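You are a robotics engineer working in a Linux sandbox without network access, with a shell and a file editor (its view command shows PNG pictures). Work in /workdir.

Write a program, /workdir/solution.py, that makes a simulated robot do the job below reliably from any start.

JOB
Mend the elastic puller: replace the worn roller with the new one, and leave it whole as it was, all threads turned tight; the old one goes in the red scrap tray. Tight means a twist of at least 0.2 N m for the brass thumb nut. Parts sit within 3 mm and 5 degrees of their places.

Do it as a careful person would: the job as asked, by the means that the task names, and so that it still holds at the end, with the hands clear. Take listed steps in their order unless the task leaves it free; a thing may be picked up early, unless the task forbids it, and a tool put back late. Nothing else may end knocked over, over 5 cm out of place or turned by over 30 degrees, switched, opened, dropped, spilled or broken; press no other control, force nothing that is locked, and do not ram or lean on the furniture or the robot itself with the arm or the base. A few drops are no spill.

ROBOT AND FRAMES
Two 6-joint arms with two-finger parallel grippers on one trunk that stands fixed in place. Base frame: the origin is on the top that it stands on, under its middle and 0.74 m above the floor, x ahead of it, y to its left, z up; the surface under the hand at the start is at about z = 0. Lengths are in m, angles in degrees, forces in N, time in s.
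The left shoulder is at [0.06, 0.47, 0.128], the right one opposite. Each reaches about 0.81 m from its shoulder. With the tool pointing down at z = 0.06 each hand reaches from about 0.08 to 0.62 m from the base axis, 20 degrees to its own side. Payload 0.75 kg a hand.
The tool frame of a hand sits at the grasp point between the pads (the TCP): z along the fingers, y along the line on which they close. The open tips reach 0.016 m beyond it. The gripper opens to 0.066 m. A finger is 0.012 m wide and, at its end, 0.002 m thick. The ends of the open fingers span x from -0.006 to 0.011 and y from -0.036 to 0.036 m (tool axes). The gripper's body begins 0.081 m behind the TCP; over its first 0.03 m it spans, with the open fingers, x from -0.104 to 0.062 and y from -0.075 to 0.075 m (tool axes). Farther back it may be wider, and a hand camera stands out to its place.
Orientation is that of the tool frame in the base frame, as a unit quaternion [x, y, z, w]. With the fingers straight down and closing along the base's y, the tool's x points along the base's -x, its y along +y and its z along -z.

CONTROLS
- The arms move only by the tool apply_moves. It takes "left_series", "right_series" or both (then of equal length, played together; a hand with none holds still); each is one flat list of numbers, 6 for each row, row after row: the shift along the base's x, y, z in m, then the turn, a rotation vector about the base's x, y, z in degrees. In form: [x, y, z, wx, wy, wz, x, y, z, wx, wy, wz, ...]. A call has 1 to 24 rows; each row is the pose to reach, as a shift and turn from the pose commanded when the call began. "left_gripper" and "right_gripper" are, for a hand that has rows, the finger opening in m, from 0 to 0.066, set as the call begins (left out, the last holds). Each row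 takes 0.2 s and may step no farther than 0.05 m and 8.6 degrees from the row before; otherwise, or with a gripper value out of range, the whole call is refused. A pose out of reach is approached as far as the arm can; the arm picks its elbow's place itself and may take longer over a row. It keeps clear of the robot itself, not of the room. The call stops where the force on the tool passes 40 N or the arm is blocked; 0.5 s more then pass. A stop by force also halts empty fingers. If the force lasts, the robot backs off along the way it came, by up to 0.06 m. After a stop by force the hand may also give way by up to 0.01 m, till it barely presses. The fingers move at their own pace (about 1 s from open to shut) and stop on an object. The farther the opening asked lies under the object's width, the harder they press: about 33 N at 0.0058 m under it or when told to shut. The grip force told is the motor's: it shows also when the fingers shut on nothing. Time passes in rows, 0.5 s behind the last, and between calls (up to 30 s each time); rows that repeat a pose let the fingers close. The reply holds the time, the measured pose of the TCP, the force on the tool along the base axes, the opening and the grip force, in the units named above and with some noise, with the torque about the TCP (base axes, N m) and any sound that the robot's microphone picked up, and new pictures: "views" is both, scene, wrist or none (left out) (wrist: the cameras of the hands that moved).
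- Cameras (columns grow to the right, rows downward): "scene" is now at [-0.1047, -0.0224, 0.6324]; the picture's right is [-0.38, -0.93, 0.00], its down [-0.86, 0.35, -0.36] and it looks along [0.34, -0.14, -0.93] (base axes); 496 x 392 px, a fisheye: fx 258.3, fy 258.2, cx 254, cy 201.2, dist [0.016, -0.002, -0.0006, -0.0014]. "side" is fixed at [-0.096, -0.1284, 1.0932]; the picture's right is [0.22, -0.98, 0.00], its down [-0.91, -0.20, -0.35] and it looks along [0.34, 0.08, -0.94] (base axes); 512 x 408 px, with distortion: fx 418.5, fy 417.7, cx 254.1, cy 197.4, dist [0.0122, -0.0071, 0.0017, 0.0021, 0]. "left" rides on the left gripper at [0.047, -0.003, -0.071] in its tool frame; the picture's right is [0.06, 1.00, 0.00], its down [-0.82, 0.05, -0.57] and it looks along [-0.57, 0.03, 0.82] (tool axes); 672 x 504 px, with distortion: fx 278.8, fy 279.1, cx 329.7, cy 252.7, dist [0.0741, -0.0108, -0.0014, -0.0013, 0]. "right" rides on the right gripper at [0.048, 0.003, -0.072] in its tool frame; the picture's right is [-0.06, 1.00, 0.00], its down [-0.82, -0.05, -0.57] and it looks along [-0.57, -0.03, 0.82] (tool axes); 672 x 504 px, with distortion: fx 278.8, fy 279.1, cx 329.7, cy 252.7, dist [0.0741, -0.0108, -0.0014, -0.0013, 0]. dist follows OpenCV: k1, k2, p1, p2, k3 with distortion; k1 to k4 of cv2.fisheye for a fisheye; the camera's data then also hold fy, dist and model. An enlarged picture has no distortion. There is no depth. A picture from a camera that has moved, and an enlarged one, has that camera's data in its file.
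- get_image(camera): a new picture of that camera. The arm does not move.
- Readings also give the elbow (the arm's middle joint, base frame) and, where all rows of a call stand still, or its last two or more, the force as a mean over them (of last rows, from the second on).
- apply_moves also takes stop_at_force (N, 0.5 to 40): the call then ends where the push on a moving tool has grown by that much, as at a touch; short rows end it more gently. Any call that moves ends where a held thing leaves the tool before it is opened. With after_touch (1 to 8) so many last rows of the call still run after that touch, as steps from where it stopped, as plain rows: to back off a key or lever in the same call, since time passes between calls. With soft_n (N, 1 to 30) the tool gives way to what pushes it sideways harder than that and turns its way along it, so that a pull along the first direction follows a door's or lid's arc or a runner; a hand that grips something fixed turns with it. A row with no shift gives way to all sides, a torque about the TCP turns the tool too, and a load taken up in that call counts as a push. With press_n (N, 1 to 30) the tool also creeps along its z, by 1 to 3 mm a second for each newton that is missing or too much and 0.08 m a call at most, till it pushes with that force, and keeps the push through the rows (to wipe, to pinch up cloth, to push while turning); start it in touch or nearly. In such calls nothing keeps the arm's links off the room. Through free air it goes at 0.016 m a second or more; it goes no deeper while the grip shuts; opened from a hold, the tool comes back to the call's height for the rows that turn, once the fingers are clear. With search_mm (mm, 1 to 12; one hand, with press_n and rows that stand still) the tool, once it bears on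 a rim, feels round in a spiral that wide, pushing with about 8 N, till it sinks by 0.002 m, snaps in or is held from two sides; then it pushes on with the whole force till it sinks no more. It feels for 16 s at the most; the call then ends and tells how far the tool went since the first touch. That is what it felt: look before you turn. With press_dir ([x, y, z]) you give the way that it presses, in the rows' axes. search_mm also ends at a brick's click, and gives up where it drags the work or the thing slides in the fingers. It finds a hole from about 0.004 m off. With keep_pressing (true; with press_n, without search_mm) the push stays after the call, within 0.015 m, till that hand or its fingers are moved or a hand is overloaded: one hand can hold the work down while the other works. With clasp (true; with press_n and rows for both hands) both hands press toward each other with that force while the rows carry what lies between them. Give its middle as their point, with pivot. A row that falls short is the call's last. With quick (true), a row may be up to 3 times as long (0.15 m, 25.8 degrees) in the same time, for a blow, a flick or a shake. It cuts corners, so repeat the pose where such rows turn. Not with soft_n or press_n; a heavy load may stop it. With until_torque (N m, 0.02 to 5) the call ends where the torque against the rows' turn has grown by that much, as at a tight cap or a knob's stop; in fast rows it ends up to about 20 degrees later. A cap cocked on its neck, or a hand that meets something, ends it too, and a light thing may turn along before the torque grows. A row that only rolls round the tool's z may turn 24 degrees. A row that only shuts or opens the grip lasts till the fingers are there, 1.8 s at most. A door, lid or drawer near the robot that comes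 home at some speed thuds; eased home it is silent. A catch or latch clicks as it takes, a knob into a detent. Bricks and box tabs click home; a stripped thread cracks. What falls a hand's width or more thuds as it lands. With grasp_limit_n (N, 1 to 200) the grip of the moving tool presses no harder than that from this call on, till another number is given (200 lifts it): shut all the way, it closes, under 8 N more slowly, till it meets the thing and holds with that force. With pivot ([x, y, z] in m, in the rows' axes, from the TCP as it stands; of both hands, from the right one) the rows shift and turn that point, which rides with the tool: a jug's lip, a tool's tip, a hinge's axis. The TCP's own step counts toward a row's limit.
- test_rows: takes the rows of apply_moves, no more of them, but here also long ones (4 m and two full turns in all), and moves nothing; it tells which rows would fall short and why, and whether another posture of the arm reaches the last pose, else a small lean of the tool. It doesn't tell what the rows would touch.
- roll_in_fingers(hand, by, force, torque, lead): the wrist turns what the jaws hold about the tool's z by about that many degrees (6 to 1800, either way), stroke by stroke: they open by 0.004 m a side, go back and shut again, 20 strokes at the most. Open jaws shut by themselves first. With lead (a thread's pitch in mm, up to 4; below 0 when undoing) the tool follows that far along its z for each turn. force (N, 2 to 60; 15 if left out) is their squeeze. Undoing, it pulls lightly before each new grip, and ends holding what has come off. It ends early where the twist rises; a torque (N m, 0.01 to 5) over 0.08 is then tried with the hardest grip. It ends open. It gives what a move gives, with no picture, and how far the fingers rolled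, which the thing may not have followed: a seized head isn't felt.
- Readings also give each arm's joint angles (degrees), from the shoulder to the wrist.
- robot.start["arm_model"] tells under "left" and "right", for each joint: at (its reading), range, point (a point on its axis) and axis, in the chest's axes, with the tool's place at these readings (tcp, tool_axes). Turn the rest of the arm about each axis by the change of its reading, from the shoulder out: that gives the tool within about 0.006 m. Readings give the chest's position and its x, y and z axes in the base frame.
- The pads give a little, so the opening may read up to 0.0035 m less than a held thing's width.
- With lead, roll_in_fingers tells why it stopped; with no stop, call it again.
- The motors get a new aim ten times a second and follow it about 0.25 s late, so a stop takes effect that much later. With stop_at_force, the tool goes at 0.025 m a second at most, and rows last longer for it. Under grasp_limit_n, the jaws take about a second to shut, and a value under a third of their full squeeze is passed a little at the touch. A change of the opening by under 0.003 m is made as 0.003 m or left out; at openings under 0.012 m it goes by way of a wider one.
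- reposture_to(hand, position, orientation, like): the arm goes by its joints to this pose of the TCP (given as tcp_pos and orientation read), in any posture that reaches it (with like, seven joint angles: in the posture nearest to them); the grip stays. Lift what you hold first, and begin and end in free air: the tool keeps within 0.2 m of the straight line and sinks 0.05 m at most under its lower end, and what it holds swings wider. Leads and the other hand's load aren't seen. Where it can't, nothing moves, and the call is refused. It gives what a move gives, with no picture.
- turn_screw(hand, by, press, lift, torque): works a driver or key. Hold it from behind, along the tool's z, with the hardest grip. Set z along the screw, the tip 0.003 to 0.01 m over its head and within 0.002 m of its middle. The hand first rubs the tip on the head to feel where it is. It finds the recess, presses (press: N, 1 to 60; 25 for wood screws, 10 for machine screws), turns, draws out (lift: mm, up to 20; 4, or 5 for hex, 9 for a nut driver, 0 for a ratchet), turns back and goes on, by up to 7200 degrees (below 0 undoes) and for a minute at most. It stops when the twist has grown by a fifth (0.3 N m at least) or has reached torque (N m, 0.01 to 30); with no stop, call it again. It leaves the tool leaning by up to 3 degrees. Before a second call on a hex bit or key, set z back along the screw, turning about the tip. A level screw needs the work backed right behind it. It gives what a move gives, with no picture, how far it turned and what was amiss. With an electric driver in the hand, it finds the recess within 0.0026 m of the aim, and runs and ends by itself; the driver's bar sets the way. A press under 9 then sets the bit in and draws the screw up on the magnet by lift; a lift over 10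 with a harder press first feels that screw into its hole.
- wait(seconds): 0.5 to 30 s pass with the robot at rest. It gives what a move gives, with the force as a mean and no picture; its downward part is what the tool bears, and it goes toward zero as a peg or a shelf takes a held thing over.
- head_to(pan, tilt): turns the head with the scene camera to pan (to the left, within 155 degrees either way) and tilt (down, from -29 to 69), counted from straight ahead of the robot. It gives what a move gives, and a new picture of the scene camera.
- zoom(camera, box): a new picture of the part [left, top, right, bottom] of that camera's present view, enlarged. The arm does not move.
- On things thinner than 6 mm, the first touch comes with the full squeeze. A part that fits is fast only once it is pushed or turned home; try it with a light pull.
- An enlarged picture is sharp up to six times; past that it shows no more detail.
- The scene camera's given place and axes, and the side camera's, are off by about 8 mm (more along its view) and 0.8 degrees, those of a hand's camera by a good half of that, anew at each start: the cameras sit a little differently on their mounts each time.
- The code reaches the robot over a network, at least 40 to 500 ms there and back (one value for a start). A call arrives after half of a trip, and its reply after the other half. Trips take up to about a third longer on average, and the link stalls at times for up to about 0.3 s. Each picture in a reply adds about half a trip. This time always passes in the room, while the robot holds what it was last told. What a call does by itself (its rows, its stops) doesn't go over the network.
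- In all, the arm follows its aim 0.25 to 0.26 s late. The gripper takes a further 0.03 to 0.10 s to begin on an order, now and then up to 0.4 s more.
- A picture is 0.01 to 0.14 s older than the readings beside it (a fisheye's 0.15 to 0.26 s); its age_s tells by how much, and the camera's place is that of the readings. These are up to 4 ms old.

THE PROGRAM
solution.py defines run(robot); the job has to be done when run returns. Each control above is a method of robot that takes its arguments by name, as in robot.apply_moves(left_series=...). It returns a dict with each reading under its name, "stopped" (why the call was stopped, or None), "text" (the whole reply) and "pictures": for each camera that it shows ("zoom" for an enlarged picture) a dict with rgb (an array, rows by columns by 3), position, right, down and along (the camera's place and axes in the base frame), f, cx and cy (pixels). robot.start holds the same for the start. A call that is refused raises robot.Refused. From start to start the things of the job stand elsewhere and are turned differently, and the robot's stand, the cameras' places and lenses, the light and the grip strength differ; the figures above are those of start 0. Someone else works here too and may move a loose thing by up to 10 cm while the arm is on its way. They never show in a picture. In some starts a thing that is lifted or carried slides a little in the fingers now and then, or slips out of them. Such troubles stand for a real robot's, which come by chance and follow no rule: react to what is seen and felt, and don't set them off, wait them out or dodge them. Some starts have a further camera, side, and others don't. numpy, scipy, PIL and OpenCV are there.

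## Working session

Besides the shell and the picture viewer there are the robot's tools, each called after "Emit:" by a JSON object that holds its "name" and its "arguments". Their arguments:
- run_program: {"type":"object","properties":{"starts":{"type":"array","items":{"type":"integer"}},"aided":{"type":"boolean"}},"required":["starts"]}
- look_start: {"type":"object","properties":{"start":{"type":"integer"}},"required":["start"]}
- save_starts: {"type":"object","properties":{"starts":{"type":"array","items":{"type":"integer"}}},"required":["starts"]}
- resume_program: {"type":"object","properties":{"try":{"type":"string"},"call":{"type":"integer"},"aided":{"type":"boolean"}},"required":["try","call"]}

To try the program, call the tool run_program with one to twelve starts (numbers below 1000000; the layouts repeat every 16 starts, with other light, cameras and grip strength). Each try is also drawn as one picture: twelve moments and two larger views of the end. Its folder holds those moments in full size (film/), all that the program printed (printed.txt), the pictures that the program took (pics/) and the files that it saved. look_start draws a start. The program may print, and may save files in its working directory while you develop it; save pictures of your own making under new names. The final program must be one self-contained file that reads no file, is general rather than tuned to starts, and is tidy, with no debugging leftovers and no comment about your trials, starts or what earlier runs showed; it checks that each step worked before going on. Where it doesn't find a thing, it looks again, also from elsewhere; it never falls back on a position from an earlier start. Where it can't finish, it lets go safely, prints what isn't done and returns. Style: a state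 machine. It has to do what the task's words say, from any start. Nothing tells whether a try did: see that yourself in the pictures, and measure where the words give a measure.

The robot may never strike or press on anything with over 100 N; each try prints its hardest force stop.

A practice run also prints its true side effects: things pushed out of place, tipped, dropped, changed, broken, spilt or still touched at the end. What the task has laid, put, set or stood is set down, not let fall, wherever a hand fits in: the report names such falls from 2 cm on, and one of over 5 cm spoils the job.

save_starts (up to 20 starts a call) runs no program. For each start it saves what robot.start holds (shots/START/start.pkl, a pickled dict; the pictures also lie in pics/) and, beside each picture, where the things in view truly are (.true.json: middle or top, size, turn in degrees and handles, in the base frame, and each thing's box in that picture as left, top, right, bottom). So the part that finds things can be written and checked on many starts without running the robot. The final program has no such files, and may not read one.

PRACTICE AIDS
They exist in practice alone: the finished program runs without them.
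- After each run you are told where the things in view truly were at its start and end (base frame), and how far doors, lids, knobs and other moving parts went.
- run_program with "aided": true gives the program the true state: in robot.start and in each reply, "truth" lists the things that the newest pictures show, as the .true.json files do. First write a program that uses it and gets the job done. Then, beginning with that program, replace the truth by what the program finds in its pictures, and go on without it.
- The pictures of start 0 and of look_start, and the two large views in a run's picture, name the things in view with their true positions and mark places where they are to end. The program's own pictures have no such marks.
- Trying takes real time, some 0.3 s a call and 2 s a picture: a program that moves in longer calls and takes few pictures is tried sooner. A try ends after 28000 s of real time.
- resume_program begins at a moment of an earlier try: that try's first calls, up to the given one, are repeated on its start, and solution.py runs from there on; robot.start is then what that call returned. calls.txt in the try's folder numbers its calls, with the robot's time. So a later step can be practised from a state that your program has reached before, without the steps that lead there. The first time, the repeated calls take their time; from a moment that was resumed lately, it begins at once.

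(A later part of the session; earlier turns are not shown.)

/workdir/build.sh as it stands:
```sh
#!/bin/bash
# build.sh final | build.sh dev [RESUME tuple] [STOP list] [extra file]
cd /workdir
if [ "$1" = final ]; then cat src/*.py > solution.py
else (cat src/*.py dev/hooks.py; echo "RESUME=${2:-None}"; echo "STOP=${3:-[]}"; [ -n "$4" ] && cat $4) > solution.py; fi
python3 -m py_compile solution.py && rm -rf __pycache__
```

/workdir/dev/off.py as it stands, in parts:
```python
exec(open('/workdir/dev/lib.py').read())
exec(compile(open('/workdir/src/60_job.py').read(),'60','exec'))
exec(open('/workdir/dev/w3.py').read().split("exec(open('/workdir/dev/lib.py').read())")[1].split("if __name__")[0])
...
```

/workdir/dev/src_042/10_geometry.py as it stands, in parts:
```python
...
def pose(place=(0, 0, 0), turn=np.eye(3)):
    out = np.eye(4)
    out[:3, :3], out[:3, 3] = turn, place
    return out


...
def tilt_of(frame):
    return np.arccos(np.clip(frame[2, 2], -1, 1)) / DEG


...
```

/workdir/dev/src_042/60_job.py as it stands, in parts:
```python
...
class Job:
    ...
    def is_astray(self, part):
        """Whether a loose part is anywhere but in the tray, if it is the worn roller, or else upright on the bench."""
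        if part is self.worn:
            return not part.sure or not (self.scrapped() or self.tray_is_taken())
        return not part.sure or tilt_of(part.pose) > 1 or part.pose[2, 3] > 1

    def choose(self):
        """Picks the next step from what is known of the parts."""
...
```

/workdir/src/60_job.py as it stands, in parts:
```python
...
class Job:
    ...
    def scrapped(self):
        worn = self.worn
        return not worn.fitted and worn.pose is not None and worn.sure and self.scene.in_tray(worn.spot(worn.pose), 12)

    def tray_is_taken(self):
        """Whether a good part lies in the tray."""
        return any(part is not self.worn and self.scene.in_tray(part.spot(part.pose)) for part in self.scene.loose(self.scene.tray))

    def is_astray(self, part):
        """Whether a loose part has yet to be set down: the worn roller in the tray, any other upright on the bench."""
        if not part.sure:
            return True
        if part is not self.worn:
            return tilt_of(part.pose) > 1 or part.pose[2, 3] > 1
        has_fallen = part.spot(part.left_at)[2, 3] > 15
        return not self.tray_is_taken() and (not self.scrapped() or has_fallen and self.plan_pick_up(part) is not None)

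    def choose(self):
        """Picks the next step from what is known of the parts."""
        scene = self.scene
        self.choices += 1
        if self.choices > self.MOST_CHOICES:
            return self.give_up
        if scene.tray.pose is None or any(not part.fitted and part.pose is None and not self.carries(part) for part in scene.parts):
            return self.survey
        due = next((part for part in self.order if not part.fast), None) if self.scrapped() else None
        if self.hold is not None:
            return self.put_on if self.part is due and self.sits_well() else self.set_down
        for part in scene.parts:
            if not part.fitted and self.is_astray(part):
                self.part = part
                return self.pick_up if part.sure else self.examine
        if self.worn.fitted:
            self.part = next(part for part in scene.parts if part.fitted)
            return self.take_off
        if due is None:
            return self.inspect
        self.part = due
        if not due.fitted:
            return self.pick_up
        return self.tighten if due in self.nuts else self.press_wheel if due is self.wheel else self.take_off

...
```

```bash
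cd /workdir; python3 - <<'E'
p='src/60_job.py';s=open(p).read()
a=s.index('        """Whether a loose part has yet to be set down');b=s.index('    def choose(self):')
s=s[:a]+'''        """Whether a loose part is anywhere but in the tray, if it is the worn roller, or else upright on the bench."""
        if part is self.worn:
            return not part.sure or not (self.scrapped() or self.tray_is_taken())
        return not part.sure or tilt_of(part.pose) > 1 or part.pose[2, 3] > 1

'''+s[b:]
open(p,'w').write(s)
E
diff -r dev/src_042 src; cp -r src dev/src_046; cat src/40_arm.py
```

```text
diff -r dev/src_042/20_models.py src/20_models.py
147a148,153
>     def top_of(self, place):
>         """Where fingertips that come down over its middle touch it."""
>         middle, highest = self.spot(place)[:2, 3], carry(place, self.corners)[:, 2].max()
>         points = np.array(list(product((-4, 0, 4), (-4, 0, 4), np.arange(highest, 0, -0.5)))) + [*middle, 0]
>         return np.r_[middle, points[self.shape.distance(carry(inv(place), points)) < 0.2, 2].max(initial=0)]
> 
diff -r dev/src_042/60_job.py src/60_job.py
180a181,191
>         return self.plan_pinch(part) if part is not self.bridge and abs(part.pose[2, 2]) > 0.99 else None
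> 
>     def plan_pinch(self, part, least=0.8):
>         """The same with only the tips of the fingers round the top of a round part that lies flat."""
>         corners = carry(part.pose, part.corners)
>         tips = corners[:, 2].max() - 7
>         width = np.ptp(corners[corners[:, 2] > tips, 0]) + 5
>         tools = [hand_down(*part.pose[:2, 3], tips, yaw) @ pose((-PAD_X, 0, -TIP)) for yaw in self.ANY_TURN]
>         for i in self.roomiest(tools, [self.room(tool, part, width) for tool in tools], least):
>             if self.lifts_out(part, part.pose, tools[i]):
>                 return tools[i], width, least
247c258
<         top = np.r_[part.spot(part.pose)[:2, 3], carry(part.pose, part.corners)[:, 2].max()]
---
>         top = part.top_of(part.pose)
315c326
<     def close_on(self, part, place):
---
>     def close_on(self, part, place, widest=WIDE_OPEN):
319c330
<         if not -4.5 < hand.width - part.width < 1.5:
---
>         if not -4.5 < hand.width - min(part.width, widest) < 1.5:
616c627
<         self.close_on(part, place)
---
>         self.close_on(part, place, width - 5)
# ---------------------------------------------------------------- the arm

class Setback(Exception):
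    """A step did not work as planned."""


class Chain:
    """The right arm's joints, as the robot describes them."""

    JOINTS = [0, 1, 3, 4, 5, 6]

    def __init__(self, start):
        model, chest = start["arm_model"]["right"], np.array(start["chest position"])
        self.home = np.array(model["at"])[self.JOINTS] * DEG
        self.limits = np.array(model["range"])[self.JOINTS] * DEG
        self.points = (np.array(model["point"])[self.JOINTS] + chest) * 1000
        axes = np.array(model["axis"])[self.JOINTS]
        self.axes = axes / norm(axes, axis=1)[:, None]
        self.tool = pose((model["tcp"] + chest) * 1000, Rotation.from_matrix(np.transpose(model["tool_axes"])).as_matrix())
        self.axes[5] = self.tool[:3, 2] * np.sign(self.axes[5] @ self.tool[:3, 2])
        self.points[5] = self.tool[:3, 3]
        self.wrist = carry(inv(self.tool), self.points[4])
        self.stretch = norm(self.points[2] - self.points[1]) + norm(self.points[4] - self.points[2])

    def spare(self, tool):
        """How much farther the wrist could get from the shoulder."""
        return self.stretch - norm(carry(tool, self.wrist) - self.points[1])

    def forward(self, joints):
        """The tool's pose and the Jacobian."""
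        link, axes, points = np.eye(4), [], []
        for axis, point, angle in zip(self.axes, self.points, joints - self.home):
            axes.append(link[:3, :3] @ axis)
            points.append(carry(link, point))
            turn = rot(axis * angle)
            link = link @ pose(point - turn @ point, turn)
        tool = link @ self.tool
        return tool, np.vstack([np.cross(axes, tool[:3, 3] - points).T, np.transpose(axes)])

    def inverse(self, goal, joints):
        for _ in range(40):
            tool, jacobian = self.forward(joints)
            step = np.linalg.lstsq(jacobian, np.r_[(goal - tool)[:3, 3], rotvec(goal[:3, :3] @ tool[:3, :3].T)], None)[0]
            joints = joints + step / max(1.0, np.abs(step).max() / 0.4)
            if np.abs(step).max() < 1e-4:
                return joints
        raise Setback("a pose is out of the arm's reach")


class Calibration:
    """Kalman filter for what the readings leave out: joint offsets, sag, the camera's seat and the base's place."""

    UNITS = np.r_[[DEG] * 8, [1] * 3, [DEG] * 3, [1] * 3, [DEG] * 3]
    DOUBT = np.r_[1, 0.7, 0.7, 3.5, 3.5, 4, 0.15, 0.15, [6] * 3, [0.6] * 3, 15, 15, 2, 0.1, 0.1, 3]
    DRIFT = np.r_[[0.003] * 3, [0.008] * 3, [0] * 8, [0.03] * 3, [0] * 3]

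    def __init__(self, chain, seat, base):
        self.chain, self.told_seat, self.told_base = chain, seat, base
        self.errors, self.doubt = np.zeros(20), np.diag((self.DOUBT * self.UNITS) ** 2)

    def seat(self, errors=None):
        errors = self.errors if errors is None else errors
        return pose(self.told_seat[:3, 3] + errors[8:11], rot(errors[11:14]) @ self.told_seat[:3, :3])

    def base(self, errors=None):
        errors = self.errors if errors is None else errors
        return pose(errors[14:17], rot(errors[17:20])) @ self.told_base

    def offsets(self, joints, errors):
        levers = -self.chain.forward(joints)[1][2, 1:3]
        return errors[:6] + np.r_[0, errors[6:8] * (levers / [430, 330] - 1), 0, 0, 0]

    def tool(self, joints, errors=None):
        """Where the tool truly is in the world at these joint readings."""
        errors = self.errors if errors is None else errors
        return self.base(errors) @ self.chain.forward(joints + self.offsets(joints, errors))[0]

    def joints(self, tool, near):
        """The joint readings at which the tool truly has this pose."""
        true = self.chain.inverse(inv(self.base()) @ tool, near + self.errors[:6])
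        return true - self.offsets(true - self.errors[:6], self.errors)

    def slopes(self, predict):
        now = predict(self.errors)
        return now, np.array([motion_to(now, predict(self.errors + 1e-3 * unit * e)) / (1e-3 * unit)
                              for unit, e in zip(self.UNITS, np.eye(20))]).T

    def expect(self, predict, noise):
        """A pose that the filter predicts, and its information matrix."""
        now, slopes = self.slopes(predict)
        return now, np.linalg.inv(4 * (slopes @ self.doubt @ slopes.T + noise))

    def learn(self, predict, fit, noise):
        before = self.errors
        self.doubt = self.doubt + np.diag((self.DRIFT * self.UNITS) ** 2)
        noise = noise + np.linalg.inv(fit.info + spread(100, 30))
        for _ in range(3):
            now, slopes = self.slopes(predict)
            gain = self.doubt @ slopes.T @ np.linalg.inv(slopes @ self.doubt @ slopes.T + noise)
            self.errors = before + gain @ (motion_to(now, fit.seen) + slopes @ (self.errors - before))
        self.doubt = self.doubt - gain @ slopes @ self.doubt
        self.doubt = (self.doubt + self.doubt.T) / 2


class Hand:
    """Moves the right hand to true poses in spite of the joints' friction.

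    A joint that turns trails its aim by its `band` and rests `bias` off it; both are learnt from free moves.
    """

    BAND = np.array([0.28, 0.65, 0.38, 0.16, 0.16, 0.3]) * DEG
    SPARE = 12.0
    SHAKE = [1.5, -1.4, 1.3, -1.2, 1.1, -1.0, 0.9, -0.8]

    def __init__(self, robot):
        self.robot, self.chain = robot, Chain(robot.start)
        seat = inv(self.told_tool(robot.start)) @ View(robot.start["pictures"]["right"]).told
        self.calibration = Calibration(self.chain, seat, np.eye(4))
        self.bias, self.band = np.zeros(6), self.BAND.copy()
        self.doubt = np.tile(np.diag([0.6, 0.08]) ** 2 * DEG ** 2, (6, 1, 1))
        self.note(robot.start)
        self.aim = self.joints

    @staticmethod
    def told_tool(reply):
        return pose(np.array(reply["right_tcp_pos"]) * 1000, Rotation.from_quat(reply["right_orientation"]).as_matrix())

    @property
    def tool(self):
        return self.calibration.tool(self.joints)

    @property
    def width(self):
        return self.reply["right_width"] * 1000

    @property
    def twist(self):
        """The torque that resists a clockwise turn, with the wrist's friction in it."""
        return self.reply["right_torque"][2]

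    @property
    def push(self):
        return self.reply["right_ft_force"][2]

    def holds(self):
        return self.width > 5 and self.reply["right_finger_force"] > 5

    def heard(self, sound):
        return any(line.startswith("heard") and sound in line for line in self.reply["text"].splitlines())

    def note(self, reply):
        self.reply = reply
        self.joints = self.chain.inverse(self.told_tool(reply), np.array(reply["right_joint angles"])[Chain.JOINTS] * DEG)
        return reply

    def call(self, control, **arguments):
        try:
            return self.note(getattr(self.robot, control)(**arguments))
        except self.robot.Refused as refusal:
            raise Setback(f"{control} was refused: {refusal}") from refusal

    def lose_aim(self):
        """After the robot has steered by itself, all that is known of its aim is that it is near the tool."""
        self.aim = self.joints - self.bias
        self.doubt[:, 0, 0] += (2 * self.BAND) ** 2

    def send(self, aims, width=None, **options):
        """Plays a list of joint aims as rows; tells whether they ran to their end."""
        if width is not None:
            options["right_gripper"] = float(np.clip(width, 0, WIDE_OPEN)) / 1000
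        rows = []
        for before, aim in zip([self.aim, *aims], aims):
            step = self.chain.forward((before + aim) / 2)[1] @ (aim - before)
            most = 16 if np.abs(aim - before)[:5].max() < 1e-9 else 8
            count = int(max(1, np.ceil(norm(step[:3]) / 45), np.ceil(norm(step[3:]) / (most * DEG))))
            rows += [before + (aim - before) * (i + 1) / count for i in range(count)]
        while rows:
            origin, series = self.chain.forward(self.aim)[0], []
            for aim in rows[:24]:
                if np.abs(aim - self.aim).sum() > 170 * DEG and series:
                    break
                row = self.chain.forward(aim)[0]
                series += [*(row - origin)[:3, 3] / 1000, *rotvec(row[:3, :3] @ origin[:3, :3].T) / DEG]
            self.call("apply_moves", right_series=[round(float(v), 6) for v in series], **options)
            self.aim, rows = rows[len(series) // 6 - 1], rows[len(series) // 6:]
            if self.reply["stopped"]:
                self.lose_aim()
                return False
        return True

    def take_aim(self):
        """In free air: sets the robot's own aim to a pose that is known exactly."""
        tool = self.chain.forward(self.aim)[0]
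        like = [float(a) for a in np.insert(self.aim, 2, 0) / DEG]
        self.call("reposture_to", hand="right", position=(tool[:3, 3] / 1000).tolist(), like=like,
                  orientation=Rotation.from_matrix(tool[:3, :3]).as_quat().tolist())

    def roll(self, angle, **options):
        """Turns the last joint alone, to this reading."""
        return self.send([np.r_[self.aim[:5], angle * DEG]], **options)

    def spare(self, tool):
        return self.chain.spare(inv(self.calibration.base()) @ tool)

    def righted(self, tool):
        """The pose with the fingers straight down at this height that is nearest to a pose and within reach."""
        inward = (carry(self.calibration.base(), self.chain.points[1]) - tool[:3, 3]) * [1, 1, 0]
        for share in np.arange(0, 0.5, 0.02):
            near = hand_down(*tool[:3, 3] + share * inward, yaw_of(tool))
            if self.spare(near) >= self.SPARE:
                break
        return near

    def heading(self, tool):
        wrist = carry(inv(self.calibration.base()) @ tool, self.chain.wrist) - self.chain.points[1]
        return np.arctan2(wrist[1], wrist[0]) / DEG

    def last_joint(self, tool):
        """About what the last joint reads at this pose, in degrees."""
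        return wrap(self.heading(tool) - yaw_of(inv(self.calibration.base()) @ tool))

    def reaches(self, tool):
        """Whether the arm gets to a pose with its joints well inside their ranges."""
        if self.spare(tool) < self.SPARE or abs(self.last_joint(tool)) > 158:
            return False
        if tilt_of(tool) > 172:
            return True
        try:
            joints = self.calibration.joints(tool, np.r_[self.heading(tool), 10, 80, 0, 85, self.last_joint(tool)] * DEG)
        except Setback:
            return False
        inside = np.minimum(joints - self.chain.limits[:, 0], self.chain.limits[:, 1] - joints).min() > 8 * DEG
        return inside and joints[4] > 20 * DEG and abs(joints[3]) < 100 * DEG

    def route(self, corners, step):
        """Joint readings along straight lines through these poses; the lines dip where they leave the arm's reach."""
        route, here, last = [self.joints], self.tool, self.last_joint(self.tool)
        for corner in corners:
            shift, spin = (corner - here)[:3, 3], yaw_of(corner) - yaw_of(here)
            lean = rotvec(corner[:3, :3] @ (rot(UP * spin * DEG) @ here[:3, :3]).T)
            roll = self.last_joint(corner) - last
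            spin = wrap(spin + roll) - roll
            count = int(max(1, np.ceil(norm(shift) / step), np.ceil((abs(spin) + norm(lean) / DEG) / 6.5)))
            for share in np.arange(1, count + 1) / count:
                tool = pose(here[:3, 3] + share * shift, rot(share * lean) @ rot(UP * share * spin * DEG) @ here[:3, :3])
                while self.spare(tool) < self.SPARE - 3 and tool[2, 3] > 60:
                    tool = raised(tool, -1)
                route.append(self.calibration.joints(tool, route[-1]))
            here, last = corner, last + roll
        return np.array(route)

    def drive(self, route, free=True, least=0.03 * DEG, **options):
        """Follows a route of joint readings with each turning joint aimed ahead by its band, and ends unstrained."""
        begin, way, aims = self.joints, np.zeros(6), []
        for before, joints in zip(route, route[1:]):
            way = np.where(np.abs(joints - before) > least, np.sign(joints - before), way)
            aims.append(joints - self.bias + way * self.band)
        if not self.send(aims + [aims[-1]] * 2 + [route[-1] - self.bias], **options):
            return False
        self.doubt[:, 0, 0] += (0.02 * np.abs(route[-1] - begin).max()) ** 2 + (0.01 * DEG) ** 2
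        for j in np.flatnonzero(way) if free else []:
            miss, slope = self.joints[j] - route[-1][j], np.array([1, -way[j]])
            gain = self.doubt[j] @ slope / (slope @ self.doubt[j] @ slope + (0.12 * DEG) ** 2)
            self.bias[j] += gain[0] * miss
            self.band[j] = np.clip(self.band[j] + gain[1] * miss, 0.4 * self.BAND[j], 2 * self.BAND[j])
            self.doubt[j] -= np.outer(gain, slope @ self.doubt[j])
        return True

    def glide(self, *corners, step=25.0, free=True, **options):
        if not self.drive(self.route(corners, step), free, **options):
            raise Setback("a move was stopped: " + str(self.reply["stopped"]))

    def shake(self, wiggle=0.0):
        """A dying tremor about the aim, which frees the joints from their friction; the wrist may wiggle with it."""
        aim, tremor = self.aim, self.band * [1, 1, -1, 1, -1, 1]
        rolls = wiggle * np.sin(np.arange(1, len(self.SHAKE) + 1) * 2 * np.pi / len(self.SHAKE))
        return self.send([aim + size * tremor + np.eye(6)[5] * roll for size, roll in zip(self.SHAKE, rolls)] + [aim])

    def settle(self):
        """In free air: finds out anew where the joints rest."""
        self.shake()
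        self.bias = self.joints - self.aim
        self.doubt[:, 0, :] = self.doubt[:, :, 0] = 0
        self.doubt[:, 0, 0] = (0.15 * DEG) ** 2

    def go(self, goal, across=1.0, upward=1.5, turn=0.7, point=(0, 0, 0), step=25.0, tries=12):
        """Goes to a pose in free air and corrects until a point of the tool meets it within these mm and degrees."""
        for _ in range(tries + 1):
            tool = self.tool
            miss = np.r_[carry(goal, point) - carry(tool, point), rotvec(goal[:3, :3] @ tool[:3, :3].T)]
            if norm(miss[:2]) < across and abs(miss[2]) < upward and norm(miss[3:]) < turn * DEG:
                return True
            if norm(miss[:3]) > 5 or norm(miss[3:]) > 2 * DEG:
                self.glide(goal, step=step)
            else:
                self.nudge(miss, [across, across, upward, *[turn * DEG] * 3], point)
        return False

    def nudge(self, motion, leeway, point, free=True):
        """A small motion of a point of the tool, in the world's axes, by as few joints as the leeway allows."""
        turn = self.calibration.base()[:3, :3]
        jacobian = self.chain.forward(self.joints + self.calibration.errors[:6])[1]
        shifts, turns = turn @ jacobian[:3], turn @ jacobian[3:]
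        shifts = shifts + np.cross(turns.T, self.tool[:3, :3] @ np.asarray(point, float)).T
        leeway = np.array(leeway)
        steps = self.fewest_turns(np.vstack([shifts, turns]) / leeway[:, None], motion / leeway)
        if not self.drive(np.array([self.joints, self.joints + steps]), free, least=1e-6):
            raise Setback("a move was stopped: " + str(self.reply["stopped"]))

    @staticmethod
    def fewest_turns(jacobian, miss):
        """Joint steps that mend a miss; as each joint that turns adds scatter, as few as will do."""
        best, cost = np.zeros(6), np.inf
        for pick in range(1, 64):
            used = [j for j in range(6) if pick >> j & 1]
            steps = np.linalg.lstsq(jacobian[:, used], miss, None)[0]
            total = norm(jacobian[:, used] @ steps - miss) ** 2 + 0.3 * norm(jacobian[:, used] * 0.08 * DEG) ** 2
            if total < cost:
                best, cost = np.zeros(6), total
                best[used] = steps
        return best

    def grip(self, width, limit=200.0):
        self.send([self.aim] * 3, width, grasp_limit_n=limit)

    def look(self):
        """A new picture of the hand's camera. Its told place is a second reading of the joints."""
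        view = View(self.robot.get_image(camera="right")["pictures"]["right"])
        again = self.chain.inverse(view.told @ inv(self.calibration.told_seat), self.joints)
        self.joints = 0.3 * self.joints + 0.7 * again
        return view
```

```bash
cd /workdir; ./build.sh final; wc -l solution.py; grep -n "open(\|pickle\|truth\|imwrite\|np.save\|TODO\|debug\|import " solution.py; grep -n "print(" solution.py; grep -n "#" solution.py | cut -c1-150; python3 - <<'E'
import ast,re,collections
s=open('/workdir/solution.py').read();t=ast.parse(s)
names=[n.name for n in ast.walk(t) if isinstance(n,(ast.FunctionDef,ast.ClassDef))]
names+=[x.id for n in ast.walk(t) if isinstance(n,ast.Assign) for tg in n.targets for x in ast.walk(tg) if isinstance(x,ast.Name) and x.id.isupper()]
print('unused:',[n for n in set(names) if len(re.findall(r'\b'+n+r'\b',s))<2]);print('longest line',max(map(len,s.split('\n'))))
E
```

```text
2142 solution.py
1:from copy import copy
2:from itertools import combinations, product
4:import cv2
5:import numpy as np
6:from scipy.spatial import ConvexHull, cKDTree
7:from scipy.spatial.transform import Rotation
1548:    def way_into_the_open(self, part):
1583:            shift = rot(UP * turn * DEG) @ self.way_into_the_open(part)
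994:def footprint(half, yaw, cell, size):
1001:    lines = (footprint(np.array([cell / 2, 38]), yaw, cell, 13).astype(np.uint8) for yaw in range(0, 180, 10))
1010:        inner = footprint(half, yaw, cell, size)
1011:        outer = footprint(half + 13, yaw, cell, size) - footprint(half + 5, yaw, cell, size)
1299:            kernel = footprint(part.half + self.GAP, yaw, self.CELL, size)
1351:            print(f"{self.state.__name__}: {setback}")
2138:        print("Not done: " + "; ".join(undone) + "." if undone else "The puller is mended.")
9:# ---------------------------------------------------------------- geometry
10:# Lengths are in mm, poses are 4x4 matrices, small motions are [shift, rotation vector].
199:# ---------------------------------------------------------------- the things, as they are made
200:# The world's frame is the puller's own: origin on the bench under the shaft, y along the bridge,
201:# the idler on the -x side. A loose thing has its origin in the middle of its underside.
399:# ---------------------------------------------------------------- pictures
618:# ---------------------------------------------------------------- the arm
951:# ---------------------------------------------------------------- finding things by their colour
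1034:# ---------------------------------------------------------------- what is known of the bench
1306:# ---------------------------------------------------------------- the job
1358:    # ------------------------------------------------------------ looking
1437:    # ------------------------------------------------------------ planning
1597:    # ------------------------------------------------------------ moving
1732:    # ------------------------------------------------------------ states: finding things
1857:    # ------------------------------------------------------------ states: taking apart
1912:    # ------------------------------------------------------------ states: putting together
2073:    # ------------------------------------------------------------ states: trouble, and the end
unused: ['on_level']
longest line 137
```

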